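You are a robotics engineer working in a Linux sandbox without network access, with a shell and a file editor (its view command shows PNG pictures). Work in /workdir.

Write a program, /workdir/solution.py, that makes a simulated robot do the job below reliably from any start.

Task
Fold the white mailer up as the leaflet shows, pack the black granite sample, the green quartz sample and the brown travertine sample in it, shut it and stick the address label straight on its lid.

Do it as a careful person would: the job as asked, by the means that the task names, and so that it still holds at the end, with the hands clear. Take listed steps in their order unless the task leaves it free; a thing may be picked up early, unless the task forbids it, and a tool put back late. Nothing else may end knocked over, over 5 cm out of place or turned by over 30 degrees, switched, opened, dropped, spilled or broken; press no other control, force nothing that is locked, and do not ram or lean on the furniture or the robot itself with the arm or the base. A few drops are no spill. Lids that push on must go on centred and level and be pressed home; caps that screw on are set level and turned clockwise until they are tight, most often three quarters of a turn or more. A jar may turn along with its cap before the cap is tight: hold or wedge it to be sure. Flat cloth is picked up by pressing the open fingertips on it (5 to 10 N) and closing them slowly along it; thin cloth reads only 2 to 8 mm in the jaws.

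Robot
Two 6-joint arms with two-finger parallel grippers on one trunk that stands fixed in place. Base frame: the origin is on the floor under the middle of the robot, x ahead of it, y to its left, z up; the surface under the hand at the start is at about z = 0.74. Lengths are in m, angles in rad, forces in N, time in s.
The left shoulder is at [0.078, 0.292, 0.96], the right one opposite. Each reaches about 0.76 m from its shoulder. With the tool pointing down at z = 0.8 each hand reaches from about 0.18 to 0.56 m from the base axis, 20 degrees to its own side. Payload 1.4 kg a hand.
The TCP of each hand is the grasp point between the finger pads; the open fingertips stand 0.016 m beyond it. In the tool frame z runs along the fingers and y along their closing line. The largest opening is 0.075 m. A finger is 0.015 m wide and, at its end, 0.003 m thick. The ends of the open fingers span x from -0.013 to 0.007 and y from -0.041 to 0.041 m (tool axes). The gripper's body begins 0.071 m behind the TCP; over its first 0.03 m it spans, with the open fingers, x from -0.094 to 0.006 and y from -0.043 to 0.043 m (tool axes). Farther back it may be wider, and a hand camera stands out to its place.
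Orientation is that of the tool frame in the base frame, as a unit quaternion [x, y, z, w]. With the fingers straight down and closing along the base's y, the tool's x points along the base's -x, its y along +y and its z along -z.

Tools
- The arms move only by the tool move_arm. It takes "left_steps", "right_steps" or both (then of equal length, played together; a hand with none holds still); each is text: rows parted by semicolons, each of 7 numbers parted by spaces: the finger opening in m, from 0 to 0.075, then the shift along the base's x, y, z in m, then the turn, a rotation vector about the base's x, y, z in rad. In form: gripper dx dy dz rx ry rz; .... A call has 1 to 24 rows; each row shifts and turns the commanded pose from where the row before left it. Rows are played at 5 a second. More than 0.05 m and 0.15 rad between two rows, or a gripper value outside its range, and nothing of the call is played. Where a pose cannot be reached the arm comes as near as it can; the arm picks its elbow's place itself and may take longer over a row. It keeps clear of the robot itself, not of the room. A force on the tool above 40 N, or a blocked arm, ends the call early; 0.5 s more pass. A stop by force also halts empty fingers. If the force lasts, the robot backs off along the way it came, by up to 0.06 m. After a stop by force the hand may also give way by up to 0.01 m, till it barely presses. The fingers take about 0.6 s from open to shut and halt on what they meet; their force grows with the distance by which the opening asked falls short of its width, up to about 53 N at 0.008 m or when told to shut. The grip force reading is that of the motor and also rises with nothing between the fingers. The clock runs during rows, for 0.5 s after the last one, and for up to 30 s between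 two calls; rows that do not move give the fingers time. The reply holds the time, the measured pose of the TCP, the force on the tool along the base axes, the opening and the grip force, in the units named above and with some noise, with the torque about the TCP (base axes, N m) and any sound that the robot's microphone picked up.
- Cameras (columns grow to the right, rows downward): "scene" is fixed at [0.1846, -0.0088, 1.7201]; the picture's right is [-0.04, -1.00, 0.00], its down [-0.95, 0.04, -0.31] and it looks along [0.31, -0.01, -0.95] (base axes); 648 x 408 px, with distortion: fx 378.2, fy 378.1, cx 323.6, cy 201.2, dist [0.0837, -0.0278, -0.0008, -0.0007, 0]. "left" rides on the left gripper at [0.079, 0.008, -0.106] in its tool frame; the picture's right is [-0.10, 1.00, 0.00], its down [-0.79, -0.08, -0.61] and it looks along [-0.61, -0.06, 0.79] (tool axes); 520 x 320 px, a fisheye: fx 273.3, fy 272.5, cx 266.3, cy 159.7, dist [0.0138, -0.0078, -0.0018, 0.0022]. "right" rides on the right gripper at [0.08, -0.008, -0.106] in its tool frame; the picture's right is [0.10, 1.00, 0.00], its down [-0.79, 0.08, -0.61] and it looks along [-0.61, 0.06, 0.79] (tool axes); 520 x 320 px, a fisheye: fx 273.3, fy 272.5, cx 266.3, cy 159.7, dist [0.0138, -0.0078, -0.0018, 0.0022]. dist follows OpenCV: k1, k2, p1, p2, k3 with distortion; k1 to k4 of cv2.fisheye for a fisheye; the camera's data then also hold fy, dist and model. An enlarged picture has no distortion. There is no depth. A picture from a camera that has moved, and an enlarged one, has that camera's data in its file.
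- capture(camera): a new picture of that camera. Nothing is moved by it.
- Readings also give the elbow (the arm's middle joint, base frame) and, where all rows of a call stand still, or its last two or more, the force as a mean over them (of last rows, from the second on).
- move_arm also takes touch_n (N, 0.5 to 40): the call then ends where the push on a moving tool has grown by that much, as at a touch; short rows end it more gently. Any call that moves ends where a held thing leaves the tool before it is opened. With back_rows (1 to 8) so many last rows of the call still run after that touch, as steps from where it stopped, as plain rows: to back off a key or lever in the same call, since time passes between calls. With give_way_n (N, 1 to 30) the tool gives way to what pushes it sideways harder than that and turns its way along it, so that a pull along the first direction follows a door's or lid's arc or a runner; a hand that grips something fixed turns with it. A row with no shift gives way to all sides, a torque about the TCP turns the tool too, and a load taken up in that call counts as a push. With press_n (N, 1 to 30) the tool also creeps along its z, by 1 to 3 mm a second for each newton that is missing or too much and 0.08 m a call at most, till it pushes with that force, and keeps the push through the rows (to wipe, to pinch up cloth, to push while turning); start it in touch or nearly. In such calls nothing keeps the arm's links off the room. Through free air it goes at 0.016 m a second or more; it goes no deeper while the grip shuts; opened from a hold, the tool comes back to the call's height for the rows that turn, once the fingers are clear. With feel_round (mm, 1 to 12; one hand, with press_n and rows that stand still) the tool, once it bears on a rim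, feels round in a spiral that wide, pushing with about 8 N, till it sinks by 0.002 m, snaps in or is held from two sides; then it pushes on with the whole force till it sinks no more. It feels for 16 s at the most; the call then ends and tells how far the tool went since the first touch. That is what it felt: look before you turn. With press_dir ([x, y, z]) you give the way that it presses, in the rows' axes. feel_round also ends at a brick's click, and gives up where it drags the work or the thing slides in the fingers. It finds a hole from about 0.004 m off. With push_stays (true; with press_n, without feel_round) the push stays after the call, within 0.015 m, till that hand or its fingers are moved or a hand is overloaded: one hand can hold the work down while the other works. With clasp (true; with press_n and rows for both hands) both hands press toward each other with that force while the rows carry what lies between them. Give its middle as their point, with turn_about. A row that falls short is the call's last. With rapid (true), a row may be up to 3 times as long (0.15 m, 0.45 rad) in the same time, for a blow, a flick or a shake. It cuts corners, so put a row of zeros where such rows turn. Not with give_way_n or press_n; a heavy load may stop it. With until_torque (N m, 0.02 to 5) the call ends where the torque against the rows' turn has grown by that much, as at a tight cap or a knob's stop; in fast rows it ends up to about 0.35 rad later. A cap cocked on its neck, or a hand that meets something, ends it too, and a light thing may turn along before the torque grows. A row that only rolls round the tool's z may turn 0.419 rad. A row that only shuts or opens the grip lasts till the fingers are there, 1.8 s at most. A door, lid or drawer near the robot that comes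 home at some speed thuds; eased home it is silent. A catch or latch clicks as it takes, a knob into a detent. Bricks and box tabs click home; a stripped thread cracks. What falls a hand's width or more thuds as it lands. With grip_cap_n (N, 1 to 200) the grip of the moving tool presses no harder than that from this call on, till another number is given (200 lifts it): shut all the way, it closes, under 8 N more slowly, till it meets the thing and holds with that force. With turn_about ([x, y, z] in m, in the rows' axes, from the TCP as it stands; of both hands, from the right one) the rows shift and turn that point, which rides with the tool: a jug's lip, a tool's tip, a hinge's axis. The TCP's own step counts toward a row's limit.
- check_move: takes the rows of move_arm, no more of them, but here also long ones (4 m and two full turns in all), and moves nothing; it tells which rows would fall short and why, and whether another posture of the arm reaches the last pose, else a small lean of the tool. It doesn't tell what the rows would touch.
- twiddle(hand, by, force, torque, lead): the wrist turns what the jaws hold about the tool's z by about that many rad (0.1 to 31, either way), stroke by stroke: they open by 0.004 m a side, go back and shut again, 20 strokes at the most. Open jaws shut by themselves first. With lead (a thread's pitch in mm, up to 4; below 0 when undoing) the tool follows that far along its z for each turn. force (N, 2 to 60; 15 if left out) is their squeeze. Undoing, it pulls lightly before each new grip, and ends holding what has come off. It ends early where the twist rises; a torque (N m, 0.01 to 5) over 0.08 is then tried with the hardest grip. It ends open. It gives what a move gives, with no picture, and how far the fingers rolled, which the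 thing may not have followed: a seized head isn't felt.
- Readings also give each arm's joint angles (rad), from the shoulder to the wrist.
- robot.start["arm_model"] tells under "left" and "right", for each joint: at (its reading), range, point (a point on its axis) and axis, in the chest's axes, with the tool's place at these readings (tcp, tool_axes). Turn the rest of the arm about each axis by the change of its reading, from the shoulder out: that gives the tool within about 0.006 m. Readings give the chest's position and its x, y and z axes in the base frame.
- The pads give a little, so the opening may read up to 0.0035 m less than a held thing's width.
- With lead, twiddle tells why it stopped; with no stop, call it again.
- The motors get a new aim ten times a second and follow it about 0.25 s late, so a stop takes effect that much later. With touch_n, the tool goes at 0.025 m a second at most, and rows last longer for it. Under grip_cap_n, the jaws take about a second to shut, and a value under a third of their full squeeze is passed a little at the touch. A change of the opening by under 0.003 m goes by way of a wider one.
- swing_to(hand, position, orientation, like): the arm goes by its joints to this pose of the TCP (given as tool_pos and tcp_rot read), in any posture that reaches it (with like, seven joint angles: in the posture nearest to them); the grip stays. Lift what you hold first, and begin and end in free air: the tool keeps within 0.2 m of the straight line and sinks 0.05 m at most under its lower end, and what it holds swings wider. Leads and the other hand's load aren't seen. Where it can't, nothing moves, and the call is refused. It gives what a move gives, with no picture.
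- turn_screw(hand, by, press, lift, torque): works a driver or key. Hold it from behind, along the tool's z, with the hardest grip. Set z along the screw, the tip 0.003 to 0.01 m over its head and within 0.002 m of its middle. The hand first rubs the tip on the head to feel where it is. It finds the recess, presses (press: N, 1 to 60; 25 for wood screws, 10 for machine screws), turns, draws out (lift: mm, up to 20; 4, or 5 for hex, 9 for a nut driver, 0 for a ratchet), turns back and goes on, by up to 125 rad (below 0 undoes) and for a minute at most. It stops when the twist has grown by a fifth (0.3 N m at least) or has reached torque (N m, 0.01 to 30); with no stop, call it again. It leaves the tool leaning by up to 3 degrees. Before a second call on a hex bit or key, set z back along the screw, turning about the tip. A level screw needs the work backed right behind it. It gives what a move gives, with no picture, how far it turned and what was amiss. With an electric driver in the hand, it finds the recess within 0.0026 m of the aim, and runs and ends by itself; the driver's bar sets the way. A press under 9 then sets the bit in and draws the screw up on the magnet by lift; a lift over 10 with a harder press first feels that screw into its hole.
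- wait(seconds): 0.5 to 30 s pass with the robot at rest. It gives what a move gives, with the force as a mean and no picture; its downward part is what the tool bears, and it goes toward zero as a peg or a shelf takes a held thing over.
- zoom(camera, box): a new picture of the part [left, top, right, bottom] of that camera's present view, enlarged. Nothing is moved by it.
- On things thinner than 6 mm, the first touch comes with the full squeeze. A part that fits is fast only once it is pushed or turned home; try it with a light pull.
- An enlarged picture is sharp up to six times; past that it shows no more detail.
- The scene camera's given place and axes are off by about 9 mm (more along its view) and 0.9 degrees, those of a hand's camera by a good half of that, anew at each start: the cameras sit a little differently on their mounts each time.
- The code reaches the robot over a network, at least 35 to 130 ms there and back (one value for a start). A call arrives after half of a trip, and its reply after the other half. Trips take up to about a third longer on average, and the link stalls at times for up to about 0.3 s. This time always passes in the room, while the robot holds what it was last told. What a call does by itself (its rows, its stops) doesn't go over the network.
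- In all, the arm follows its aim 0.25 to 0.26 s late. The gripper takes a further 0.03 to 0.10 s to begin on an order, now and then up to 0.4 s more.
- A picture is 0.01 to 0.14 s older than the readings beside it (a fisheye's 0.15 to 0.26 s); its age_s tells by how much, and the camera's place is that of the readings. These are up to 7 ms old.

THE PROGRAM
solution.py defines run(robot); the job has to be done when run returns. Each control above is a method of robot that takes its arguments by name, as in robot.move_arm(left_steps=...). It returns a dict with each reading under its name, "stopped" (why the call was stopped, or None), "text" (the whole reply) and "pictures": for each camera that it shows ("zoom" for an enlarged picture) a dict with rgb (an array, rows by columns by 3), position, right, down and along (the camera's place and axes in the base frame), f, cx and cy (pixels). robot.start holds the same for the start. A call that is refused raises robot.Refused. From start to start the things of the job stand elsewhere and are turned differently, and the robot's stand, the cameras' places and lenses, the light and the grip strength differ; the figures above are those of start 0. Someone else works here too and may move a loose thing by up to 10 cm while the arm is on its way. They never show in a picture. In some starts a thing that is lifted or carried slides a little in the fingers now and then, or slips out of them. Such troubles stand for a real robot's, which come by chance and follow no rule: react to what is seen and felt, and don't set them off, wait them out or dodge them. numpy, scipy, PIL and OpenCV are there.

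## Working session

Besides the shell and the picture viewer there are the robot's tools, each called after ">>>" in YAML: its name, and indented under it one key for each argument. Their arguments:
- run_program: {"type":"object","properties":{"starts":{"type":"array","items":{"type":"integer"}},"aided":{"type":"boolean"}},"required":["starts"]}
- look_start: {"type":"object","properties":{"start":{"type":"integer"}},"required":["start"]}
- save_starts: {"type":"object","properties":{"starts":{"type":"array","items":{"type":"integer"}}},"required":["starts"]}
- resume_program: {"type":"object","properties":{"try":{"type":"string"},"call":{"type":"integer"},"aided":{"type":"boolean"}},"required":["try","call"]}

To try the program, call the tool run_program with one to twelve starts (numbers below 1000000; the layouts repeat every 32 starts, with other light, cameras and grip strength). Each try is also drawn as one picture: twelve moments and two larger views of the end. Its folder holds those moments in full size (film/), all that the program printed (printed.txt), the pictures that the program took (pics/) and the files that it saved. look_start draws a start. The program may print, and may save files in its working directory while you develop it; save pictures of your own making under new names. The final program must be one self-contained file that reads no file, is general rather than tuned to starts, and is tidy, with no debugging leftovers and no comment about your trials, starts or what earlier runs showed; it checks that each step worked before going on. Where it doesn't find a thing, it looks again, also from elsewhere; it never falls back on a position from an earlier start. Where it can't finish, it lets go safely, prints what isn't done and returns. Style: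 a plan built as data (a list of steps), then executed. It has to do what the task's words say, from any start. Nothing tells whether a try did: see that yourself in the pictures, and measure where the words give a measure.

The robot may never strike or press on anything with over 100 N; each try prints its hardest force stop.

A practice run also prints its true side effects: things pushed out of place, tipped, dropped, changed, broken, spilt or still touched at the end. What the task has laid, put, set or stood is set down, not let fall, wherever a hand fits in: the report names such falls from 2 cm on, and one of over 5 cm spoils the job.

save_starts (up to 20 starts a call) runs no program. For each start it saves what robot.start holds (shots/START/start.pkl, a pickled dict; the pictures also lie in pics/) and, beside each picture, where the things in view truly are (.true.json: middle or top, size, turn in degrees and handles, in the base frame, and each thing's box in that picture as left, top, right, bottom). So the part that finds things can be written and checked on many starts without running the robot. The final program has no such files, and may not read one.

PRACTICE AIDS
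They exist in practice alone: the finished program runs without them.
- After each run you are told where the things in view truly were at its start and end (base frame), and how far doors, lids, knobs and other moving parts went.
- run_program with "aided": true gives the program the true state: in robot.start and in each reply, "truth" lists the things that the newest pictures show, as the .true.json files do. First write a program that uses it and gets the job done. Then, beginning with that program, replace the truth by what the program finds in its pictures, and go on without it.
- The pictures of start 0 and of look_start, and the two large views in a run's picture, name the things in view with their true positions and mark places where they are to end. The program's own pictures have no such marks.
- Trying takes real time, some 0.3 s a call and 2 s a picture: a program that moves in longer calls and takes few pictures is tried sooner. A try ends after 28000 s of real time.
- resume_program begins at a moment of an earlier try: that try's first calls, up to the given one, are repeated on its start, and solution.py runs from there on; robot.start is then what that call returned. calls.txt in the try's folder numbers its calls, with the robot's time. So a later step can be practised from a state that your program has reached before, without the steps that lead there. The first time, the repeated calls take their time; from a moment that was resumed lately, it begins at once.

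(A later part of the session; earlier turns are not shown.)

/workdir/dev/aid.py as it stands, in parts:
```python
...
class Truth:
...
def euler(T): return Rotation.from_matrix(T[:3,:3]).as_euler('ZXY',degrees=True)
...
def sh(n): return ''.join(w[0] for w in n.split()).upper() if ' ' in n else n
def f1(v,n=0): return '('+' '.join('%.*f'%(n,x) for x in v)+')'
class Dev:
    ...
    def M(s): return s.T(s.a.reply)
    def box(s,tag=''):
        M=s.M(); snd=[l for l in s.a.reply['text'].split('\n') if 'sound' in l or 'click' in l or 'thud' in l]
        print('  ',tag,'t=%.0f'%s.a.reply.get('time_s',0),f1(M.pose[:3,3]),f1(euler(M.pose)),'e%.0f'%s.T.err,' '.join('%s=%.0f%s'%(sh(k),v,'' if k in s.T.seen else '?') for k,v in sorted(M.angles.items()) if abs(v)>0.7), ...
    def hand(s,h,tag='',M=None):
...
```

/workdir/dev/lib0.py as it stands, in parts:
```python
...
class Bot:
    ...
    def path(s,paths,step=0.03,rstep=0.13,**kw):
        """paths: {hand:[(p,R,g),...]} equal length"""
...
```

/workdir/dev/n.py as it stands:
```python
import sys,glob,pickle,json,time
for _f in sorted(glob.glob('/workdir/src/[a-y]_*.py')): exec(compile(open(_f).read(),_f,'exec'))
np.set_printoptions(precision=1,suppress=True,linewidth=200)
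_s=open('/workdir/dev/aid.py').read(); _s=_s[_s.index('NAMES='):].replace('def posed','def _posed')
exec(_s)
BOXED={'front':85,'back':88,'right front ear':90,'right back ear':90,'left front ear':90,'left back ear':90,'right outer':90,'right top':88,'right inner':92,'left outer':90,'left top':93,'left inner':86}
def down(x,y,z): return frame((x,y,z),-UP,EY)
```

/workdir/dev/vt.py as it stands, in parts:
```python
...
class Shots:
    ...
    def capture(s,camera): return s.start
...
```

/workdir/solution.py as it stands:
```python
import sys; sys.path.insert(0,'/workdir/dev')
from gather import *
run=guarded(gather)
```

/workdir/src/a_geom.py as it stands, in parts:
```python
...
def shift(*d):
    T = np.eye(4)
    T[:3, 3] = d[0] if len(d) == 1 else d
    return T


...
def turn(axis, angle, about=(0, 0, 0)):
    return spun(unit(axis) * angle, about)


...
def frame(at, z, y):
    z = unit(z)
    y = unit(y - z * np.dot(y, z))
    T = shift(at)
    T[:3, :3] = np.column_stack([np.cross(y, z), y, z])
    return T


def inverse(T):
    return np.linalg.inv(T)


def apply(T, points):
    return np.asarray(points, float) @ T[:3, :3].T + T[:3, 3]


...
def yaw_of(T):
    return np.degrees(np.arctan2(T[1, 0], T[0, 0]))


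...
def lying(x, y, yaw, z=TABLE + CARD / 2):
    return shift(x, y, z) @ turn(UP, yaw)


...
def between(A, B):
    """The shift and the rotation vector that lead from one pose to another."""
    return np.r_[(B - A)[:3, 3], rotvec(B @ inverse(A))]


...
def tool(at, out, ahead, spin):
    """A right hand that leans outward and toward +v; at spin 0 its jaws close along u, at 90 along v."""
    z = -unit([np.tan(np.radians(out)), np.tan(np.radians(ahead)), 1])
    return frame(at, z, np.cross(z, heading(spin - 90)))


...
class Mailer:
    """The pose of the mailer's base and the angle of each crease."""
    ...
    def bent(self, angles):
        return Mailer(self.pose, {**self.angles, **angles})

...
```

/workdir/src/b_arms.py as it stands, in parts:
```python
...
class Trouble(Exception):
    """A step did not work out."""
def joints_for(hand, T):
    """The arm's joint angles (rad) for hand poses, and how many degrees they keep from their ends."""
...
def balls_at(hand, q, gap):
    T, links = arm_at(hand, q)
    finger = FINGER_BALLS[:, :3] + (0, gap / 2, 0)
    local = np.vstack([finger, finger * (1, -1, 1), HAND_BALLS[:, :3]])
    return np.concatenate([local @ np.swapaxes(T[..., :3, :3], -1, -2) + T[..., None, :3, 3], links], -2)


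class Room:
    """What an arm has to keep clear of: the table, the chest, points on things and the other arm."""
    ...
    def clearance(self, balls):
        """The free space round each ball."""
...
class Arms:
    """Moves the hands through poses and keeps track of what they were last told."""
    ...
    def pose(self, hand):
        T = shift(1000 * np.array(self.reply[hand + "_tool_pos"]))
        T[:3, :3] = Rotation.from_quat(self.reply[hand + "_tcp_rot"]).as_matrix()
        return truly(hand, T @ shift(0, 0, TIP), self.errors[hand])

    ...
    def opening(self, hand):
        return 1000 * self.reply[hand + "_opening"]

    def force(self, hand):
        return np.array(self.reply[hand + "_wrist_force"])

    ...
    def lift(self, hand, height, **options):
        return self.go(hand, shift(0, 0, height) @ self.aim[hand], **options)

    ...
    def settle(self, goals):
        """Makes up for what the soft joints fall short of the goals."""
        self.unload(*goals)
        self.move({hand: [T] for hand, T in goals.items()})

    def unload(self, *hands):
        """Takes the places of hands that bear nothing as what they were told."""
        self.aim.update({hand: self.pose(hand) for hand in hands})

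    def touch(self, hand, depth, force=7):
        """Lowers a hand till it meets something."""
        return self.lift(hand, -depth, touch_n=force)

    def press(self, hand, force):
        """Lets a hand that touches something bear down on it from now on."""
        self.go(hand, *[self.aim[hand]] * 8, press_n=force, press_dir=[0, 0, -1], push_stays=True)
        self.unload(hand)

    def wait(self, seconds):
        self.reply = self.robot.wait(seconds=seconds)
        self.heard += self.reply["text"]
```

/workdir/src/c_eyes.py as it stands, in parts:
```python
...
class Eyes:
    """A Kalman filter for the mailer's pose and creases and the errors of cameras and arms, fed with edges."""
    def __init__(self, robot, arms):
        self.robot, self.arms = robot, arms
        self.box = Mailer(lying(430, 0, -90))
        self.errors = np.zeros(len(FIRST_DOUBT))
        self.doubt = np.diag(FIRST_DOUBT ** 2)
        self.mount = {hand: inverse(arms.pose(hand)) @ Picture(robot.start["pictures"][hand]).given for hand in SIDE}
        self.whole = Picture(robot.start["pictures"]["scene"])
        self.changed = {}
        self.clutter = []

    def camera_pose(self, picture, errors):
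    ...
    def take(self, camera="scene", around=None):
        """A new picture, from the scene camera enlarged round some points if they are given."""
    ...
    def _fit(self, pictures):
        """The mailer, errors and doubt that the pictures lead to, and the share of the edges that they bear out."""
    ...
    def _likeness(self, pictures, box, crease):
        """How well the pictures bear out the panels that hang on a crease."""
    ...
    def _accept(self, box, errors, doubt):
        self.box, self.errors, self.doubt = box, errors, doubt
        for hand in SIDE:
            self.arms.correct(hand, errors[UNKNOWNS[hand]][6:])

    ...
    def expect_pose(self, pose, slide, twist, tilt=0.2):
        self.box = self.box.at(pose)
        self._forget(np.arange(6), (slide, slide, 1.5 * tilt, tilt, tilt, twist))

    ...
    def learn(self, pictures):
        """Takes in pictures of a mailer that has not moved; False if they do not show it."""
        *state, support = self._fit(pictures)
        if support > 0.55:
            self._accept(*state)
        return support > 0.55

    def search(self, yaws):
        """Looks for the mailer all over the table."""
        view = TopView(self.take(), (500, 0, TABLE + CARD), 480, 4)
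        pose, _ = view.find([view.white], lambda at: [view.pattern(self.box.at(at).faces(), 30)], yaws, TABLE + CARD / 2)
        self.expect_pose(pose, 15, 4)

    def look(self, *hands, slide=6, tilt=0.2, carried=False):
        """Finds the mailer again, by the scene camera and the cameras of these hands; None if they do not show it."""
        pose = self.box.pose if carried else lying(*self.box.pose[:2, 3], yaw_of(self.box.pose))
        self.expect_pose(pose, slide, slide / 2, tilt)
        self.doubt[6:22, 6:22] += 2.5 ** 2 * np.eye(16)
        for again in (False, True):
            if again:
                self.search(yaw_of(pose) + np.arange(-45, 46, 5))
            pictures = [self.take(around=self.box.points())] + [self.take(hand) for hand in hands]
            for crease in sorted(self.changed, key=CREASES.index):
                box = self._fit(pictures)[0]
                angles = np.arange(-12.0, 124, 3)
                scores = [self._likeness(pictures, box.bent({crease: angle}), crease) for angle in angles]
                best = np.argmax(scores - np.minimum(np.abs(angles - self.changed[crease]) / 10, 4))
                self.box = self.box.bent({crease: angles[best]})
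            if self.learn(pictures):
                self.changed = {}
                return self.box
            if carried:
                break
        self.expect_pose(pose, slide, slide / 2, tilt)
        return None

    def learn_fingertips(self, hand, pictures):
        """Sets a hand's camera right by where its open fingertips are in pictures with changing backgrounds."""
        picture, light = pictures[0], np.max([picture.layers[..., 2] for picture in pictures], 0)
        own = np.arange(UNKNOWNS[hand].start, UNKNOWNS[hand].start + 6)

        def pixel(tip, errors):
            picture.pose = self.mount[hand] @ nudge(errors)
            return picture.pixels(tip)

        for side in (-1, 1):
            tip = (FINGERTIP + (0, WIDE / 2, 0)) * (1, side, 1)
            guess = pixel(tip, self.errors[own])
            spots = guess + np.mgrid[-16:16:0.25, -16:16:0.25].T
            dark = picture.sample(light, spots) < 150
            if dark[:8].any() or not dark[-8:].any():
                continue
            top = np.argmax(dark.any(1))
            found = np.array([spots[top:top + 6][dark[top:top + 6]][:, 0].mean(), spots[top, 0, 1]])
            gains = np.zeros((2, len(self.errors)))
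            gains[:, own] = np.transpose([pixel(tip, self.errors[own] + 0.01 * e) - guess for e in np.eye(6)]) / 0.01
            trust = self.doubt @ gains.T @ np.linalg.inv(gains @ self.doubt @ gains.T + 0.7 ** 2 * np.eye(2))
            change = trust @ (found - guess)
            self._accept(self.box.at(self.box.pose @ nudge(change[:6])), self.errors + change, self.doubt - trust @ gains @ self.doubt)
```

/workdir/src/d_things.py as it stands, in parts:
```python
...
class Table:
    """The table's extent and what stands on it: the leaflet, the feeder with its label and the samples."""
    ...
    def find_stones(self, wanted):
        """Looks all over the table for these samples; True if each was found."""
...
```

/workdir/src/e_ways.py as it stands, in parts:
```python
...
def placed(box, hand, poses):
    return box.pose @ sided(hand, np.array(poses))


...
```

View /workdir/start0/pics/000_scene.png

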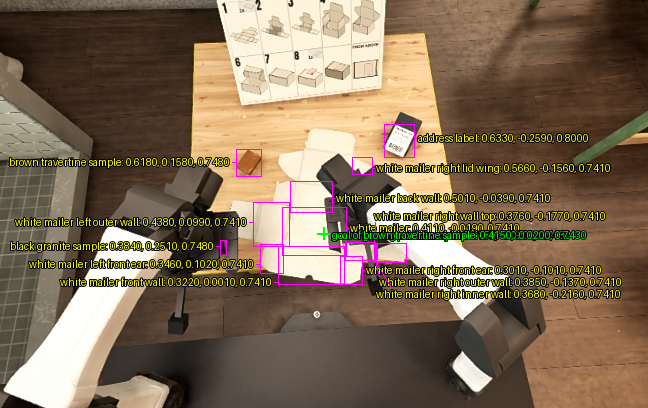

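```bash
cd /workdir; cat runs/029*/log.txt | cut -c1-170 | tail -32; echo; cat runs/031*/log.txt | cut -c1-170 | grep -v "^(" | tail -40; grep -n "def hover" -A5 dev/*.py | head -20; sed -n 1,14p dev/s034.py | cut -c1-250
```

```text
   start t=50 (436 -30 946) (-77 55 24) e0 back=-1 front=132 LI=-5 LT=-4 RT=1
   peak 132 t=51 (433 -31 945) (-77 55 23) e1 back=-1 front=133 LFE=-2 LI=-5 LO=2 LT=-4 RT=1
 R (436 -95 928) d (5 1 -9) (-0 -2 2) F (-0 -0 1) g2.2
   back 74 t=65 (433 -30 940) (-79 55 27) e1 back=-1? front=77 LFE=-2 LI=-6 LO=1 LT=-5 RI=1 RT=1
   open t=66 (445 -17 932) (-79 55 35) e1 back=-1? front=77 LFE=-2 LI=-8 LO=-4 LT=-8 RI=1 RT=1
   peak 146 t=71 (437 -21 924) (-80 51 33) e1 back=-1 front=139 LFE=-4 LI=-8 LT=-7 RFE=-3 RI=1? RO=-2 RT=1
 R (443 -84 929) d (4 7 -9) (1 -1 2) F (-6 1 -1) g3.5
   back 82 t=75 (444 -17 926) (-83 55 36) e1 back=-1? front=87 LFE=-1 LI=-9 LO=1 LT=-8 RFE=-1 RI=1? RO=-2 RT=1
   open t=77 (444 -17 926) (-83 55 38) e1 back=-1? front=79 LFE=-1 LI=-7 LO=-3 LT=-7 RFE=-1 RI=1? RO=-2 RT=1

   start t=50 (436 -30 946) (-77 55 24) e0 back=-1 front=132 LI=-5 LT=-4 RT=1
   open t=85 (446 -16 932) (-79 55 36) e1 back=-1 front=77 LFE=-2 LI=-8 LO=-4 LT=-8 RT=1
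   free t=86 (446 -16 932) (-79 55 36) e0 back=-1? front=77 LFE=-2 LI=-8 LO=-4 LT=-8 RT=1
   start t=94 (375 -53 1011) (-68 -40 50) e1 back=-1? front=77 LFE=-2 LI=-9 LO=-5 LT=-9 RI=1 RT=1
   (435, 170, -89, 16, -50) t=96 (401 -74 956) (-72 -45 23) e1 back=3 front=77 LFE=-1 RI=1 RT=1
 L (399 110 1007) d (2 -1 3) (0 -3 0) F (-0 -1 1) g2.2
   (410, 100, -91, 12, -58) t=97 (415 -72 922) (-77 -52 3) e1 back=11 front=77 LFE=-1 LI=5 LO=2 LT=5 RI=1 RT=1
 L (387 117 931) d (2 -1 6) (-1 -4 0) F (-2 -2 2) g2.2
   (400, 70, -93, 10, -75) t=99 (425 -70 888) (-70 -68 11) e1 back=35 front=77 LFE=-1 LI=5 LO=2 LT=5 lid=13 RI=1 RT=1?
 L (399 119 900) d (3 -0 5) (-1 -5 0) F (-3 -3 3) g2.2
   (400, 55, -94, 8, -95) t=100 (442 -68 861) (-1 -83 81) e1 back=64 front=77 LFE=-1 LI=4 LO=2 LT=4 lid=13 RI=1 RT=1?
 L (419 121 880) d (2 -0 4) (-0 -4 0) F (-2 -2 2) g2.2
   (400, 45, -94, 8, -115) t=102 (459 -68 840) (69 -69 150) e1 back=92 flap=4 front=77 LBE=-1 LFE=-1 LI=3 LO=2 LT=4 lid=10 RI=1? RT=1?
 L (438 120 866) d (3 -0 6) (-0 -5 0) F (-1 -0 1) g2.2
   (400, 45, -94, 8, -135) t=103 (469 -67 828) (80 -50 162) e1 back=114 flap=3 front=77 LBE=-2 LFE=-1 LI=3 LO=2 LT=3 lid=9 RI=1? RT=1?
 L (456 121 857) d (4 0 8) (-1 -5 0) F (-1 -1 2) g2.2
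   (400, 45, -94, 8, -145) t=104 (466 -67 824) (82 -39 167) e1 back=124 flap=3 front=77 LBE=-2 LFE=-1 LO=2 lid=8 RI=1? RT=1?
 L (461 121 849) d (4 0 7) (-0 -4 0) F (-1 -0 1) g2.2
   (400, 50, -94, 8, -115) t=126 (440 -68 842) (69 -66 158) e1 back=98 flap=3? front=77 LBE=-2 LFE=-1 LI=1 LO=1 lid=4 RI=1 RT=1?
   (400, 60, -94, 10, -90) t=128 (414 -69 858) (-14 -80 76) e1 back=73 flap=3? front=77 LBE=-2 LFE=-1 LI=1 LT=1 lid=2 RI=1 RT=1?
   (400, 110, -92, 14, -70) t=130 (361 -65 893) (-61 -64 45) e1 back=73? flap=3? front=77 LBE=-2 LFE=-1 LI=-5 LO=-2 LT=-5 lid=2? RI=1 RT=1
   (420, 180, -86, 20, -30) t=132 (349 -49 908) (-76 -27 44) e1 back=60 flap=3? front=77 LBE=-2 LFE=-1 LI=-9 LO=-5 LT=-8 lid=2? RI=1 RT=1?
   (420, 180, -80, 20, 0) t=134 (363 -49 883) (-81 1 37) e1 back=60 flap=3? front=77 LBE=-2 LFE=-1 LI=-7 LO=-4 LT=-7 RI=1? RT=1?
dev/s044.py:3:def hover(D,h,T,up=25,gap=None,high=100):
dev/s044.py-4-    a=D.a; a.swing({h:shift(0,0,high)@T},None if gap is None else {h:gap}); U=shift(0,0,up)@T; a.go(h,U); a.settle({h:U}); return shift((a.aim[h]-U)[:3,3])
dev/s044.py-5-def backup(D,h,w0):
dev/s044.py-6-    a=D.a; M=D.M()
dev/s044.py-7-    def G(th,e=86): return M.pose@tool(h,Mailer(np.eye(4),{'back':th,'right back ear':e}).point('right back ear',108,95,0),0,max(-44,-44+(92-th)*0.8),0)
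dev/s044.py-8-    off=hover(D,h,G(w0),55,22); a.go(h,off@G(w0),step=12); a.jaws(h,0,grip_cap_n=30); D.box('gripped ear')
import sys; sys.path.insert(0,'/workdir/dev')
from s032 import *
def mir(T): return np.diag([-1,1,1,1.])@T@np.diag([1,-1,1,1.])
def sided(h,T): return T if h==R else mir(T)
def raise_side(D,h):
    a=D.a; M=D.M(); g=60
    def P(s,hh,lean,skew,yaw,cx=-6):
        return M.pose@sided(h,mir(shift(-237.3+s,0,hh-1.5)@turn(EY,-lean)@turn(UP,-yaw)@turn(EX,skew)@frame((0,0,0),-UP,-EX)@shift(-cx,-g/2,0)))
    a.swing({h:P(-14,110,12,-4,10)},{h:g}); a.go(h,P(-14,15,12,-4,10)); a.settle({h:P(-14,15,12,-4,10)}); o=(a.aim[h]-P(-14,15,12,-4,10))[:3,3]; a.go(h,shift(0,0,-30)@a.aim[h],touch_n=6)
    z0=(a.pose(h)-P(-14,0,12,-4,10))[2,3]; S=shift(o[0],o[1],z0); print('z0',z0,o)
    a.go(h,*[S@P(*x) for x in [(20,-1,12,-4,10),(23,30,12,-4,10)]],step=6); D.box('lift')
    a.go(h,*[S@P(*x) for x in [(23,30,12,30,10),(23,30,12,30,-10),(23,30,25,0,-10,6),(23,30,45,0,0,6),(35,35,50,0,0,6)]],step=14); D.box('walk')
    def Q(phi,lean,r=118): return M.pose@sided(h,tool(R,(83+r*np.cos(np.radians(phi))+3,0,r*np.sin(np.radians(phi))),lean,0,0)@shift(0,g/2,0))
    for phi,lean in ((30,50),(45,45),(60,40),(75,30),(90,20),(102,10)):
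```

```bash
cd /workdir; cat runs/032*/log.txt | cut -c1-170 | tail -22; cat dev/vt.py; cat runs/085_start0/calls.txt | head -12; ls runs/085_start0; cat dev/cal.py | sed -n 1,20p
```

```text
left_gripper_force: 41.6
left_joint angles: [0.581, 0.901, 0.0, 1.532, 0.449, 0.937, -0.4]
left_elbow: [0.25, 0.176, 1.1241]
right_tool_pos: [0.4703, -0.1808, 0.8611]
right_tcp_rot: [-0.162, 0.908, 0.383, -0.057]
right_wrist_force: [-0.6, 0.7, 0.3]
right_torque: [-0.01, -0.06, 0.02]
right_opening: 0.0
right_gripper_force: 40.8
right_joint angles: [0.044, 1.131, 0.0, 0.77, 1.517, 0.815, -0.421]
right_elbow: [0.3193, -0.288, 1.0718]
right hand out of reach, approached as far as the arm can: row 16 (row 16: joint 4 at its end (1 is at the shoulder); short by 0.005 m and 0.087 rad)
right joints allow a turn about the tool's z of: [2.443, -1.571]
chest position: [-0.0001, 0.0002, 0.9
   end t=184 (392 -61 742) (-86 -0 0) e1 back=60 front=78 LBE=-1 LFE=-1 RFE=1? RI=1? RW=1
  File "solution.py", line 8, in run
    ear(D,R,'front'); ear(D,R,'back'); D.r.capture(camera='scene')
                      ~~~^^^^^^^^^^^^
  File "/workdir/dev/s032.py", line 19, in ear
    S=P(0,-16); a.swing({h:shift(0,0,90)@S},{h:0}); a.go(h,shift(0,0,15)@S); a.settle({h:S}); D.hand(h,'at ear')
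                ~~~~~~~^^^^^^^^^^^^^^^^^^^^^^^^^^^

import sys; sys.path.insert(0,'/workdir/dev')
from n import *
class Shots:
    def __init__(s,k): s.start=pickle.load(open(f'/workdir/shots/{k}/start.pkl','rb'))
    def capture(s,camera): return s.start
    def zoom(s,camera,box): return {'pictures':{'zoom':s.start['pictures']['scene']}}
for k in range(16):
    r=Shots(k); a=Arms(r); e=Eyes(r,a); T={t['name']:t for t in json.load(open(f'/workdir/shots/{k}/pics/000_scene.true.json'))['things']}
    P=lambda n: lying(*(1000*np.array(T[n]['centre'][:2])),T[n]['yaw'])
    t0=time.time(); e.search(np.arange(0,360,5)); ok=e.learn([e.take(around=e.box.points())]); G=P('white mailer')@inverse(e.box.pose)
    t=Table(e); ok2=t.find_stones(STONES)
    def d(n,X,per=180): x=between(P(n),G@X); return f1([x[0],x[1],wrap(x[5],per)])
    print(k,ok,f1(between(P('white mailer'),e.box.pose)[[0,1,5]]),f1(t.low),f1(t.high-t.low),'leaf',int(t.leaflet[:,0].min()),'label',t.label is not None and 'address label' in T and d('address label',t.label,360),ok2,[d(n,t.stones[n]) for n in t.stones if n in T],len([n for n in STONES if n in T]),'%.1fs'%(time.time()-t0))
1 2.6 s move_arm
2 5.6 s move_arm
3 5.7 s capture
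4 5.8 s zoom
5 10.7 s move_arm
6 10.8 s capture
7 13.4 s move_arm
8 13.5 s capture
9 15.9 s move_arm
10 16.1 s capture
11 21.5 s move_arm
12 23.1 s move_arm
calls.txt
data.pkl
film
film.png
log.txt
pics
printed.txt
solution.py
import sys; sys.path.insert(0,'/workdir/dev')
from n import *
def draw(p,P,w=None,k=2):
    im=cv2.resize(p.shot['rgb'],None,fx=k,fy=k,interpolation=cv2.INTER_CUBIC)[...,::-1].copy()
    for i,q in enumerate(p.pixels(P)): cv2.circle(im,tuple(int(x) for x in (q+.5)*k),1,(0,160,0) if w is None or w[i]>.3 else (255,0,255),-1)
    return im
def fitcam(p,M,sd=(10,10,10,4,4,4),about=None):
    T0=p.pose.copy(); z=np.zeros(6); sd=np.array(sd,float); about=T0[:3,3] if about is None else about
    for rnd,(tries,k) in enumerate(((80,2.5),(20,1),(1,.3),(1,.1))):
        x=z*sd; p.pose=shift(x[:3])@turn(x[3:]+1e-9,np.linalg.norm(x[3:]),about)@T0
        P,W,A,plain,names=mailer_edges(M,p.pose[:3,3]); q=p.pixels(P); ok=p.shows(q)&(p.sample(p.layers,p.pixels(P-3*A)[None])[0,:,2]>70)
        P,W,A,plain,q=P[ok],W[ok],A[ok],plain[ok],q[ok]
        t=p.pixels(P+W*.1)-q; n=t[:,::-1]*(1,-1); n/=np.linalg.norm(n,axis=1)[:,None]; g=((p.pixels(P+A*.1)-q)*n).sum(1)*10; n*=np.sign(g)[:,None]; g=np.abs(g)[:,None]*A
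        J=-np.c_[g,np.radians(1)*np.cross(P-about,g)]*sd
        off,st=p.edges_near(q,n,4+k*np.linalg.norm(J,axis=1),plain); noise=np.hypot(.7,.5*np.linalg.norm(g,axis=1))
        z,w,tot=match(J,off,st,noise,z,tries)
    x=z*sd; p.pose=shift(x[:3])@turn(x[3:]+1e-9,np.linalg.norm(x[3:]),about)@T0
    C=np.linalg.inv((J.T*w)@J+np.eye(6))*np.outer(sd,sd)
    return x,C,P,tot,T0
if __name__=='__main__':
```

```bash
cd /workdir; for d in runs/085_start0 runs/085_start2 runs/085_start7 runs/084* runs/083* runs/079* runs/058* runs/045*; do echo $d $(stat -c %y $d/solution.py | cut -c12-19) $(ls -t --time-style=full-iso -l $d/pics | sed -n '2p;$p' | awk '{print substr($7,1,8)}') $(stat -c %y $d/calls.txt | cut -c12-19) $(tail -1 $d/calls.txt) ; done; sed -n 1,30p dev/fast.py | cut -c1-200; cat runs/085_start0/printed.txt | head; df -h /workdir | tail -1
```

```text
runs/085_start0 03:32:36 00:00:00 00:00:00 00:00:00 55 101.2 s move_arm
runs/085_start2 03:32:38 00:00:00 00:00:00 00:00:00 54 90.9 s move_arm
runs/085_start7 03:32:36 00:00:00 00:00:00 00:00:00 54 104.4 s move_arm
runs/084_start0 03:31:05 00:00:00 00:00:00 00:00:00 4 5.8 s zoom
runs/084_start2 03:31:06 00:00:00 00:00:00 00:00:00 4 5.2 s zoom
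runs/084_start7 03:31:05 00:00:00 00:00:00 00:00:00 4 3.9 s zoom
runs/084_start9 03:31:06 00:00:00 00:00:00 00:00:00 4 2.8 s zoom
runs/083_start12 03:23:31 00:00:00 00:00:00 00:00:00 416 740.9 s zoom
runs/079_start12 03:10:28 00:00:00 00:00:00 00:00:00 361 669.9 s capture
runs/058_start12 00:57:58 00:00:00 00:00:00 00:00:00 249 469.2 s capture
runs/045_start12 22:24:00 00:00:00 00:00:00 00:00:00 189 372.3 s capture
import sys; sys.path.insert(0,'/workdir/dev')
from aid import *
from scipy.spatial import ConvexHull
import geo as _g
def rot(axis,a):
    x,y,z=axis; c=np.cos(np.radians(a)); s=np.sin(np.radians(a)); C=1-c
    return np.array([[c+x*x*C,x*y*C-z*s,x*z*C+y*s],[y*x*C+z*s,c+y*y*C,y*z*C-x*s],[z*x*C-y*s,z*y*C+x*s,c+z*z*C]])
def fposed(x,y,z,yaw,pitch=0,roll=0):
    T=np.eye(4); T[:3,:3]=rot((0,0,1),yaw)@rot((1,0,0),pitch)@rot((0,1,0),roll); T[:3,3]=x,y,z; return T
def finv(T):
    I=np.eye(4); I[:3,:3]=T[:3,:3].T; I[:3,3]=-I[:3,:3]@T[:3,3]; return I
PN=list(PANELS)
def chain(A):
    X={}
    for n in PN:
        p,pt,o,_=PANELS[n]
        if p is None: X[n]=np.eye(4); continue
        a=A.get(n,0)
        if a==0: X[n]=X[p]; continue
        T=np.eye(4); T[:3,:3]=rot((o[1],-o[0],0),a); c=np.array([*pt,0.]); T[:3,3]=c-T[:3,:3]@c; X[n]=X[p]@T
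    return X
def edgepts(o,step=12):
    o=np.array(o,float); P=[]
    for a,b in zip(o,np.roll(o,-1,0)):
        n=max(1,int(np.linalg.norm(b-a)/step)); P+=[a+(b-a)*i/n for i in range(n)]
    return np.c_[np.array(P),np.zeros(len(P))]
EP={n:edgepts(PANELS[n][3]) for n in PN}
AREA={};CEN={}
for n in PN:
    m=cv2.moments(np.array(PANELS[n][3],np.float32)); AREA[n]=abs(m['m00']); CEN[n]=np.array([m['m10']/m['m00'],m['m01']/m['m00'],0])
/dev/vda        252G  2.1G   80G   3% /
```

```bash
cd /workdir; python3 - <<'E'
s=open('src/c_eyes.py').read()
old=s[s.index('    def look(self, *hands'):s.index('    def learn_fingertips')]
new='''    def look(self, *hands, slide=6, tilt=0.2, creep=2.5):
        """Finds the mailer on the table again, by the scene camera and the cameras of these hands; False if they do not show it."""
        before = lying(*self.box.pose[:2, 3], yaw_of(self.box.pose))
        self.expect_pose(before, slide, slide / 2, tilt)
        self.doubt[6:22, 6:22] += creep ** 2 * np.eye(16)
        self.pictures = [self.take(hand) for hand in hands]
        for again in (False, True):
            if again:
                self.search(yaw_of(before) + np.arange(-45, 46, 5))
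            pictures = self.pictures + [self.take(around=self.box.points())]
            for crease in sorted(self.changed, key=CREASES.index):
                box = self._fit(pictures)[0]
                angles = np.arange(-12.0, 124, 3)
                scores = [self._likeness(pictures, box.bent({crease: angle}), crease) for angle in angles]
                best = np.argmax(scores - np.minimum(np.abs(angles - self.changed[crease]) / 10, 4))
                self.box = self.box.bent({crease: angles[best]})
            if self.learn(pictures):
                self.changed = {}
                return True
        self.expect_pose(before, slide, slide / 2, tilt)
        return False

'''
s=s.replace(old,new).replace("        self.clutter = []\n","        self.pictures = []\n")
s=s.replace("""        *state, support = self._fit(pictures)
        if support > 0.55:
            self._accept(*state)
        return support > 0.55""","""        *state, self.support = self._fit(pictures)
        if self.support > 0.55:
            self._accept(*state)
        return self.support > 0.55""")
open('src/c_eyes.py','w').write(s)
E
cat > src/f_job.py <<'E'


# ---------------------------------------------------------------- what all steps use

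REST = {hand: frame((290, -400 * side, 920), -UP, EY) for hand, side in SIDE.items()}
NOTHING = np.array([[2000.0, 0, 0]])


def up(height, T):
    return shift(0, 0, height) @ T


def behind(distance, T):
    return T @ shift(0, 0, -distance)


def require(condition, what):
    if not condition:
        raise Trouble(what)


class Job:
    """The arms, the eyes and what is known of the table."""

    def __init__(self, robot):
        self.arms = Arms(robot)
        self.eyes = Eyes(robot, self.arms)
        self.table = None

    @property
    def box(self):
        return self.eyes.box

    def things(self, without=()):
        return np.vstack([self.box.points(without), self.table.points(without)]) if self.table else NOTHING

    def travel(self, hand, T, gap=None, without=()):
        self.arms.travel(hand, T, self.things(without), gap)

    def rest(self, *hands):
        for hand in hands:
            if np.abs(between(self.arms.pose(hand), REST[hand])).max() > 25:
                self.travel(hand, REST[hand])

    def look(self, *hands, **doubts):
        require(self.eyes.look(*hands, **doubts), "the mailer is not in sight")


def viewpoints(job, hand):
    """Varied poses of a hand from which its camera sees much of the mailer."""
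    rng, points, room = np.random.default_rng(1), job.box.points()[::8], Room(job.things())
    middle = Mailer(lying(*np.clip(points.mean(0)[:2] - (50, 0), (340, -70), (430, 70)), -90))
    poses = placed(middle, hand, [tool(row[:3], *row[3:]) for row in rng.uniform((-60, -100, 90, -10, -65, -80), (160, 120, 190, 65, 15, 110), (600, 6))])
    q, spare = joints_for(hand, poses)
    sights = np.array([apply(inverse(T @ job.eyes.mount[hand]), points) for T in poses])
    share = np.mean((np.abs(sights[..., 0]) < sights[..., 2]) & (np.abs(sights[..., 1] / sights[..., 2] + 0.15) < 0.45), 1)
    good = np.flatnonzero((spare > 7) & (share > 0.35) & (room.clearance(balls_at(hand, q, WIDE)).min(1) > 35))
    require(len(good) > 7, "the %s camera has no view of the mailer" % hand)
    chosen = [good[np.argmax(share[good])]]
    while len(chosen) < 7:
        chosen.append(good[np.linalg.norm(q[good, None] - q[chosen], axis=2).min(1).argmax()])
    for i in range(1, len(chosen)):
        chosen[i:] = sorted(chosen[i:], key=lambda k: np.linalg.norm(q[k] - q[chosen[i - 1]]))
    return poses[chosen]


def survey(job):
    """Finds the mailer and the other things."""
    job.rest(L, R)
    job.eyes.search(np.arange(0, 360, 5))
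    require(job.eyes.learn([job.eyes.take(around=job.box.points())]), "the mailer is not in sight")
    job.table = Table(job.eyes)
    require(job.table.label is not None, "the label is not in sight")
    require(job.table.find_stones(STONES), "a sample is not in sight")


def align(job, hand):
    """Learns by its camera where a hand truly is."""
    pictures = []
    for T in viewpoints(job, hand):
        job.travel(hand, T, WIDE)
        if job.eyes.look(hand, slide=4, creep=0):
            pictures += job.eyes.pictures
    job.rest(hand)
    require(len(pictures) > 4, "the %s camera does not show the mailer" % hand)
    job.eyes.learn_fingertips(hand, pictures)
E
cat > dev/h.py <<'E'
import sys; sys.path.insert(0,'/workdir/dev')
from n import *
import n as N, os, traceback
class Counted:
    def __init__(s,r): s.r=r; s.n=0; s.start=r.start; s.Refused=r.Refused; s.T=Truth(); s.M=None; s.t=r.start.get('time_s',0)
    def __getattr__(s,name):
        f=getattr(s.r,name)
        def call(**k):
            s.n+=1; out=f(**k); s.t=out.get('time_s',s.t)
            if out.get('truth'):
                try: s.M=s.T(out)
                except Exception: pass
            return out
        return call
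G={}
def log(*x): print('[%d %.0fs]'%(G['r'].n,G['r'].t),*x)
def angs(M,seen=None): return ' '.join('%s=%.0f%s'%(sh(k),v,'' if seen is None or k in seen else '?') for k,v in M.angles.items() if abs(v)>1.5)
def truth(tag=''):
    r=G['r']
    if r.M is not None: log('  T',tag,f1(r.M.pose[:3,3]),f1(euler(r.M.pose)),angs(r.M,r.T.seen))
def hand(h,tag=''):
    a=G['job'].arms; P=a.pose(h); log('  ',tag,h[0].upper(),f1(P[:3,3]),'d',f1(between(a.aim[h],P)),'F',f1(a.force(h)),'g%.1f'%a.opening(h))
_look=Eyes.look
def look(s,*hands,**k):
    t0=time.process_time(); ok=_look(s,*hands,**k); r=G['r']; B=s.box
    if r.M is not None:
        bad=' '.join('%s:%+.0f%s'%(sh(c),B.angles[c]-r.M.angles[c],'' if c in r.T.seen else '?') for c in CREASES if abs(B.angles[c]-r.M.angles[c])>3.5)
        log('look',''.join(h[0] for h in hands),'%.2f'%s.support,'' if ok else 'FAILED',f1([*r.M.pose[:2,3],yaw_of(r.M.pose)]),angs(r.M),'| err',f1(between(r.M.pose,B.pose)[[0,1,5]]),bad,'%.1fs'%(time.process_time()-t0))
    else: log('look',''.join(h[0] for h in hands),'%.2f'%s.support,'' if ok else 'FAILED',f1([*B.pose[:2,3],yaw_of(B.pose)]),angs(B))
    return ok
Eyes.look=look
def trace():
    _move=Arms.move
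    def move(s,paths,*x,**k):
        try: return _move(s,paths,*x,**k)
        finally:
            if G.get('trace'):
                for h in paths: hand(h)
                truth()
    Arms.move=move
trace()
def save(job,r,i):
    job.arms.wait(0.5); keep=(job.arms.robot,job.eyes.robot,job.eyes.pictures); job.arms.robot=job.eyes.robot=None; job.eyes.pictures=[]
    rep=job.arms.reply; key=[rep['time_s'],*rep['left_tool_pos'],*rep['right_tool_pos']]
    pickle.dump(dict(job=job,n=r.n,i=i,T=r.T,M=r.M),open('ck_%02d.pkl'%i,'wb')); open('keys.txt','a').write(json.dumps([i,r.n,key])+'\n')
    job.arms.robot,job.eyes.robot,job.eyes.pictures=keep
def load(r):
    s=r.start; key=np.array([s['time_s'],*s['left_tool_pos'],*s['right_tool_pos']]); best=(1e9,)
    for f in glob.glob('/workdir/runs/*/keys.txt'):
        for l in open(f):
            i,n,k=json.loads(l); d=np.abs((np.array(k)-key)*[.01,1,1,1,1,1,1]).sum()
            if d<best[0]: best=(d,os.path.dirname(f)+'/ck_%02d.pkl'%i)
    print('resume',best); c=pickle.load(open(best[1],'rb')); job=c['job']; job.arms.robot=job.eyes.robot=r; job.arms.reply=s; r.n=c['n']; r.T=c['T']; r.M=c['M']
    return job,c['i']
def runner(plan,upto=None,tries=1,traced=()):
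    def run(robot):
        sys.stdout=open('log.txt','w',buffering=1); r=Counted(robot); G['r']=r; first=0
        if r.t>0.2: job,first=load(r)
        else:
            job=Job(r)
            if 'truth' in r.start: r.M=r.T(r.start)
        G['job']=job
        for i,(what,action,*args) in list(enumerate(plan))[first:upto]:
            G['trace']=i in traced
            for k in range(tries):
                log('==',i,what)
                try: action(job,*args); break
                except Exception as e:
                    log('TROUBLE',repr(e),[ '%s:%d'%(f.name,f.lineno) for f in traceback.extract_tb(e.__traceback__)[1:]]); hand(L); hand(R); truth()
                    print(*[l[:300] for l in job.arms.reply['text'].split('\n') if 'reach' in l],sep='\n')
                    if not isinstance(e,(Trouble,r.Refused)) or k==tries-1: r.capture(camera='scene'); return
                    recover(job)
            else: return
            save(job,r,i+1); log('ck',i+1)
    return run
E
cat > solution.py <<'E'
import sys; sys.path.insert(0,'/workdir/dev')
from h import *
def drag(job):
    a=job.arms; h=R
    for N,ang,d in ((8,-20,0),(14,20,0),(14,0,40)):
        c=job.box.points().mean(0); c[2]=TABLE+3; T=frame(c,-UP,EY)
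        job.travel(h,up(30,T),WIDE); a.settle({h:up(15,T)}); a.touch(h,35); log('touch z',f1(between(T,a.pose(h)),1)); a.press(h,N); hand(h); truth()
        P=a.pose(h); a.go(h,shift(0,d,0)@turn(UP,ang+1e-6,c)@a.aim[h],step=8,press_n=N,press_dir=[0,0,-1]); log('moved',f1(between(P,a.pose(h)))); hand(h); truth()
        a.unload(h); a.lift(h,80); job.eyes.expect_pose(shift(0,d,0)@turn(UP,ang/2+1e-6,c)@job.box.pose,10,10); job.look(h,slide=20)
run=runner([('survey',survey),('align',align,L),('align',align,R),('drag',drag)])
E
cat > lg.sh <<'E'
#!/bin/bash
# lg.sh [run number] [start] [tail lines]
N=${1:-$(ls /workdir/runs | tail -1 | cut -c1-3)}
for R in /workdir/runs/${N}_start${2:-*}; do echo "#### $R"; tail -n ${3:-400} $R/log.txt | cut -c1-${W:-210}; done; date
E
python3 -c "import solution"
```

```text
(no output)
```

>>> run_program:
  starts: [12,15]
  aided: true

```text
start 12: the program ran to its end; ended at 111 s after 79 calls; force stops 0; side effects: none; picture: runs/086_start12/film.png
truly, at the start (base frame, m): white mailer middle [0.388, -0.075, 0.741], turned -77.0 degrees; black granite sample middle [0.343, 0.238, 0.748], turned 100.0 degrees; white mailer inside top [0.392, -0.074, 0.743], turned -77.0 degrees; green quartz sample middle [0.49, 0.26, 0.748], turned -29.0 degrees; brown travertine sample middle [0.6, 0.201, 0.748], turned 55.0 degrees; address label middle [0.621, -0.328, 0.8], turned -96.0 degrees; white mailer front wall middle [0.299, -0.095, 0.741], turned to -0.0 degrees (shut 90.0, open 0.0); white mailer left inner wall middle [0.342, 0.122, 0.741], turned to 0.0 degrees (shut 90.0, open 0.0); white mailer left wall top middle [0.351, 0.083, 0.741], turned to 0.0 degrees (shut 90.0, open 0.0); white mailer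 right front ear middle [0.323, -0.197, 0.741], turned to -0.0 degrees (shut 90.0, open 0.0); white mailer left front ear middle [0.277, 0.006, 0.741], turned to -0.0 degrees (shut 90.0, open 0.0); white mailer left outer wall middle [0.361, 0.043, 0.741], turned to -0.0 degrees (shut 90.0, open 0.0); white mailer right outer wall middle [0.415, -0.193, 0.741], turned to -0.0 degrees (shut 90.0, open 0.0); white mailer left back ear middle [0.452, 0.047, 0.741], turned to 0.0 degrees (shut 90.0, open 0.0); white mailer back wall middle [0.477, -0.054, 0.741], turned to -0.0 degrees (shut 90.0, open 0.0); white mailer right wall top middle [0.424, -0.233, 0.741], turned to 0.0 degrees (shut 90.0, open 0.0)
truly, at the end (base frame, m): white mailer middle [0.384, -0.055, 0.742], turned -77.0 degrees; black granite sample middle [0.343, 0.238, 0.748], turned 100.0 degrees; white mailer inside top [0.388, -0.054, 0.743], turned -77.0 degrees; green quartz sample middle [0.49, 0.26, 0.748], turned -29.0 degrees; brown travertine sample middle [0.6, 0.201, 0.748], turned 55.0 degrees; address label middle [0.621, -0.328, 0.8], turned -96.0 degrees; white mailer back wall middle [0.474, -0.034, 0.741], turned to 0.0 degrees (shut 90.0, open 0.0); white mailer left back ear middle [0.448, 0.067, 0.742], turned to 0.1 degrees (shut 90.0, open 0.0); white mailer lid middle [0.561, -0.014, 0.742], turned to 0.0 degrees (shut 90.0, open 0.0); white mailer right back ear middle [0.496, -0.136, 0.742], turned to 0.2 degrees (shut 90.0, open 0.0); white mailer left outer wall middle [0.357, 0.063, 0.742], turned to 0.0 degrees (shut 90.0, open 0.0); white mailer left lid wing middle [0.537, 0.083, 0.742], turned to 0.0 degrees (shut 90.0, open 0.0); white mailer right outer wall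 middle [0.412, -0.173, 0.742], turned to 0.1 degrees (shut 90.0, open 0.0); white mailer front wall middle [0.296, -0.076, 0.742], turned to 0.0 degrees (shut 90.0, open 0.0); white mailer left wall top middle [0.347, 0.103, 0.742], turned to -0.0 degrees (shut 90.0, open 0.0); white mailer right lid wing middle [0.583, -0.111, 0.742], turned to 0.0 degrees (shut 90.0, open 0.0)
truly, parts that move: white mailer front wall turns from 90 (shut) to 0 (open) degrees: -0 at the start, -0 to -0 on the way, 0 at the end; white mailer left inner wall turns from 90 (shut) to 0 (open) degrees: 0 at the start, 0 to 0 on the way, 0 at the end; white mailer left wall top turns from 90 (shut) to 0 (open) degrees: 0 at the start, 0 to 0 on the way, -0 at the end; white mailer right front ear turns from 90 (shut) to 0 (open) degrees: -0 at the start, -0 to -0 on the way, -0 at the end; white mailer left front ear turns from 90 (shut) to 0 (open) degrees: -0 at the start, -0 to -0 on the way, -0 at the end; white mailer left outer wall turns from 90 (shut) to 0 (open) degrees: -0 at the start, -0 to 0.1 on the way, 0 at the end; white mailer right outer wall turns from 90 (shut) to 0 (open) degrees: -0 at the start, -0 to 0.1 on the way, 0.1 at the end; white mailer left back ear turns from 90 (shut) to 0 (open) degrees: 0 at the start, 0 to 0.1 on the way, 0.1 at the end

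start 15: the program ran to its end; ended at 109 s after 81 calls; force stops 0; side effects: sample box back is still touched; picture: runs/086_start15/film.png
truly, at the start (base frame, m): white mailer middle [0.539, -0.141, 0.741], turned 36.0 degrees; black granite sample middle [0.397, 0.21, 0.748], turned -18.0 degrees; white mailer inside top [0.536, -0.138, 0.743], turned 36.0 degrees; green quartz sample middle [0.499, 0.185, 0.748], turned 11.0 degrees; brown travertine sample middle [0.614, 0.117, 0.748], turned 175.0 degrees; address label middle [0.583, -0.346, 0.8], turned -93.0 degrees; white mailer left inner wall middle [0.375, -0.26, 0.741], turned to 0.0 degrees (shut 90.0, open 0.0); white mailer left wall top middle [0.408, -0.236, 0.741], turned to 0.0 degrees (shut 90.0, open 0.0); white mailer left outer wall middle [0.441, -0.212, 0.741], turned to -0.0 degrees (shut 90.0, open 0.0); white mailer left front ear middle [0.507, -0.275, 0.741], turned to -0.0 degrees (shut 90.0, open 0.0)
truly, at the end (base frame, m): white mailer middle [0.539, -0.14, 0.742], turned 36.0 degrees; black granite sample middle [0.397, 0.21, 0.748], turned -18.0 degrees; white mailer inside top [0.537, -0.137, 0.743], turned 36.0 degrees; green quartz sample middle [0.499, 0.185, 0.748], turned 11.0 degrees; brown travertine sample middle [0.614, 0.117, 0.748], turned 175.0 degrees; address label middle [0.583, -0.346, 0.8], turned -93.0 degrees; white mailer back wall middle [0.485, -0.066, 0.741], turned to -0.0 degrees (shut 90.0, open 0.0); white mailer left back ear middle [0.402, -0.128, 0.742], turned to 0.0 degrees (shut 90.0, open 0.0); white mailer right back ear middle [0.57, -0.006, 0.742], turned to 0.0 degrees (shut 90.0, open 0.0); white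 mailer lid middle [0.432, 0.007, 0.741], turned to 0.0 degrees (shut 90.0, open 0.0); white mailer left outer wall middle [0.441, -0.211, 0.742], turned to 0.0 degrees (shut 90.0, open 0.0); white mailer right outer wall middle [0.637, -0.069, 0.742], turned to 0.0 degrees (shut 90.0, open 0.0); white mailer front wall middle [0.593, -0.214, 0.742], turned to 0.0 degrees (shut 90.0, open 0.0); white mailer left lid wing middle [0.352, -0.053, 0.742], turned to 0.0 degrees (shut 90.0, open 0.0); white mailer right lid wing middle [0.513, 0.065, 0.742], turned to 0.0 degrees (shut 90.0, open 0.0); white mailer left wall top middle [0.408, -0.235, 0.742], turned to -0.0 degrees (shut 90.0, open 0.0)
truly, parts that move: white mailer left inner wall turns from 90 (shut) to 0 (open) degrees: 0 at the start, 0 to 0 on the way, 0 at the end; white mailer left wall top turns from 90 (shut) to 0 (open) degrees: 0 at the start, 0 to 0 on the way, -0 at the end; white mailer left outer wall turns from 90 (shut) to 0 (open) degrees: -0 at the start, -0 to -0 on the way, 0 at the end; white mailer left front ear turns from 90 (shut) to 0 (open) degrees: -0 at the start, -0 to -0 on the way, -0 at the end; white mailer tuck flap turns from 90 (shut) to 0 (open) degrees: -0 at the start, -0 to -0 on the way, -0 at the end; white mailer right lid wing turns from 90 (shut) to 0 (open) degrees: 0 at the start, 0 to 0 on the way, 0 at the end; white mailer left back ear turns from 90 (shut) to 0 (open) degrees: 0 at the start, 0 to 0 on the way, 0 at the end; white mailer left lid wing turns from 90 (shut) to 0 (open) degrees: 0 at the start, 0 to 0 on the way, 0 at the end
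```

```bash
cd /workdir; ./lg.sh
```

```text
#### /workdir/runs/086_start12
[0 0s] == 0 survey
[8 9s] ck 1
[8 9s] == 1 align
[11 13s] look l 0.89  (388 -75 -77)  | err (3 -11 -1)  0.2s
[14 15s] look l 0.88  (388 -75 -77)  | err (3 -11 -1)  0.2s
[17 19s] look l 0.92  (388 -75 -77)  | err (3 -11 -1)  0.2s
[20 22s] look l 0.90  (388 -75 -77)  | err (2 -11 -1)  0.2s
[23 26s] look l 0.85  (388 -75 -77)  | err (2 -10 -1)  0.2s
[26 30s] look l 0.89  (388 -75 -77)  | err (3 -10 -1)  0.2s
[29 34s] look l 0.87  (388 -75 -77)  | err (3 -10 -1)  0.2s
[31 40s] ck 2
[31 40s] == 2 align
[34 43s] look r 0.83  (388 -75 -77)  | err (2 -10 -1)  0.2s
[37 47s] look r 0.80  (388 -75 -77)  | err (2 -10 -1)  0.2s
[40 50s] look r 0.92  (388 -75 -77)  | err (2 -10 -1)  0.2s
[43 53s] look r 0.86  (388 -75 -77)  | err (2 -10 -1)  0.2s
[46 60s] look r 0.81  (388 -75 -77)  | err (2 -10 -1)  0.2s
[49 66s] look r 0.85  (388 -75 -77)  | err (2 -10 -1)  0.2s
[52 71s] look r 0.87  (388 -75 -77)  | err (2 -10 -1)  0.2s
[54 77s] ck 3
[54 77s] == 3 drag
[57 83s] touch z (-1.7 0.1 -1.8 0.0 0.2 0.1)
[58 86s]     R (444 -74 740) d (0 0 0 -0 -0 -0) F (1 0 10) g74.8
[58 86s]   T  (388 -75 742) (-77 0 0) 
[59 88s] moved (3 -1 -0 -0 -1 -18)
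[59 88s]     R (447 -75 739) d (2 -1 -0 -0 -1 2) F (3 1 9) g74.8
[59 88s]   T  (387 -74 742) (-78 0 0) 
[62 89s] look r 0.87  (387 -74 -78)  | err (2 -10 -1)  0.2s
[65 94s] touch z (0.3 0.2 -2.6 0.3 0.3 0.2)
[66 96s]     R (444 -73 738) d (0 0 0 -0 -0 -0) F (3 2 16) g74.8
[66 96s]   T  (387 -74 742) (-78 0 0) 
[67 99s] moved (-10 -4 1 -0 2 18)
[67 99s]     R (434 -77 739) d (-10 -3 1 -1 2 -2) F (2 2 17) g74.8
[67 99s]   T  (386 -75 742) (-77 0 0) 
[70 100s] look r 0.81  (386 -75 -77)  | err (4 -10 -1)  0.2s
[73 104s] touch z (-0.8 0.1 -3.0 -0.0 0.1 0.1)
[74 107s]     R (443 -74 738) d (0 0 0 0 -0 -0) F (3 1 17) g74.8
[74 107s]   T  (386 -75 742) (-77 0 0) 
[75 108s] moved (-3 25 2 -3 1 1)
[75 108s]     R (440 -49 740) d (-3 -15 2 -3 1 1) F (2 -7 16) g74.2
[75 108s]   T  (384 -57 742) (-77 0 0) 
[78 110s] look r 0.84  (384 -55 -77)  | err (3 -10 -1)  0.3s
[79 111s] ck 4
#### /workdir/runs/086_start15
[0 0s] == 0 survey
[8 6s] ck 1
[8 6s] == 1 align
[11 10s] look l 0.87  (539 -141 36)  | err (-15 -18 -0)  0.2s
[14 14s] look l 0.96  (539 -141 36)  | err (-15 -18 -0)  0.2s
[17 17s] look l 0.96  (539 -141 36)  | err (-15 -18 -1)  0.2s
[20 21s] look l 0.94  (539 -141 36)  | err (-15 -18 -1)  0.2s
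[23 25s] look l 0.90  (539 -141 36)  | err (-15 -18 -1)  0.2s
[26 29s] look l 0.95  (539 -141 36)  | err (-15 -17 -1)  0.2s
[30 38s] look l 0.95  (539 -141 36)  | err (-16 -18 -1)  0.2s
[32 43s] ck 2
[32 43s] == 2 align
[35 46s] look r 0.95  (539 -141 36)  | err (-15 -17 -1)  0.2s
[38 50s] look r 0.96  (539 -141 36)  | err (-15 -17 -1)  0.2s
[41 53s] look r 0.98  (539 -141 36)  | err (-15 -17 -1)  0.2s
[44 56s] look r 0.98  (539 -141 36)  | err (-15 -17 -1)  0.2s
[48 63s] look r 0.97  (539 -141 36)  | err (-15 -17 -1)  0.2s
[51 68s] look r 0.93  (539 -141 36)  | err (-15 -17 -1)  0.2s
[54 71s] look r 0.92  (539 -141 36)  | err (-15 -17 -1)  0.2s
[56 77s] ck 3
[56 77s] == 3 drag
[59 84s] touch z (-2.9 -0.2 -1.0 0.2 0.1 0.2)
[60 86s]     R (489 -111 740) d (0 0 0 -0 0 0) F (-1 1 9) g74.8
[60 86s]   T  (539 -141 742) (36 0 0) 
[61 89s] moved (10 -2 1 -0 -3 -19)
[61 89s]     R (499 -113 741) d (10 -3 1 -1 -2 1) F (5 -1 11) g74.8
[61 89s]   T  (539 -141 742) (36 0 0) 
[64 90s] look r 0.93  (538 -141 36)  | err (-14 -17 -1)  0.2s
[67 95s] touch z (1.2 -0.5 -0.5 0.2 -0.4 -0.3)
[68 97s]     R (493 -112 739) d (0 0 0 0 0 0) F (2 2 15) g74.8
[68 97s]   T  (538 -141 742) (36 0 0) 
[69 99s] moved (-10 -1 -0 -0 2 13)
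[69 99s]     R (482 -113 739) d (0 0 0 -0 0 0) F (-2 -0 14) g74.8
[69 99s]   T  (538 -141 742) (36 0 0) 
[72 100s] look r 0.89  (539 -141 36)  | err (-15 -17 -1)  0.2s
[75 104s] touch z (-0.9 -0.9 -0.4 -0.3 0.5 -0.3)
[76 106s]     R (491 -112 740) d (0 0 0 0 -0 0) F (-1 -0 14) g75.0
[76 106s]   T  (539 -141 742) (36 0 0) 
[77 107s] moved (-2 2 0 -0 0 0)
[77 107s]     R (489 -110 740) d (0 0 0 -0 -0 -0) F (-0 -4 17) g74.8
[77 107s]   T  (539 -141 742) (36 0 0) 
[80 108s] look r 0.88  (539 -140 36)  | err (-15 -17 -1)  0.2s
[81 109s] ck 4
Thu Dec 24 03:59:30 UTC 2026
```

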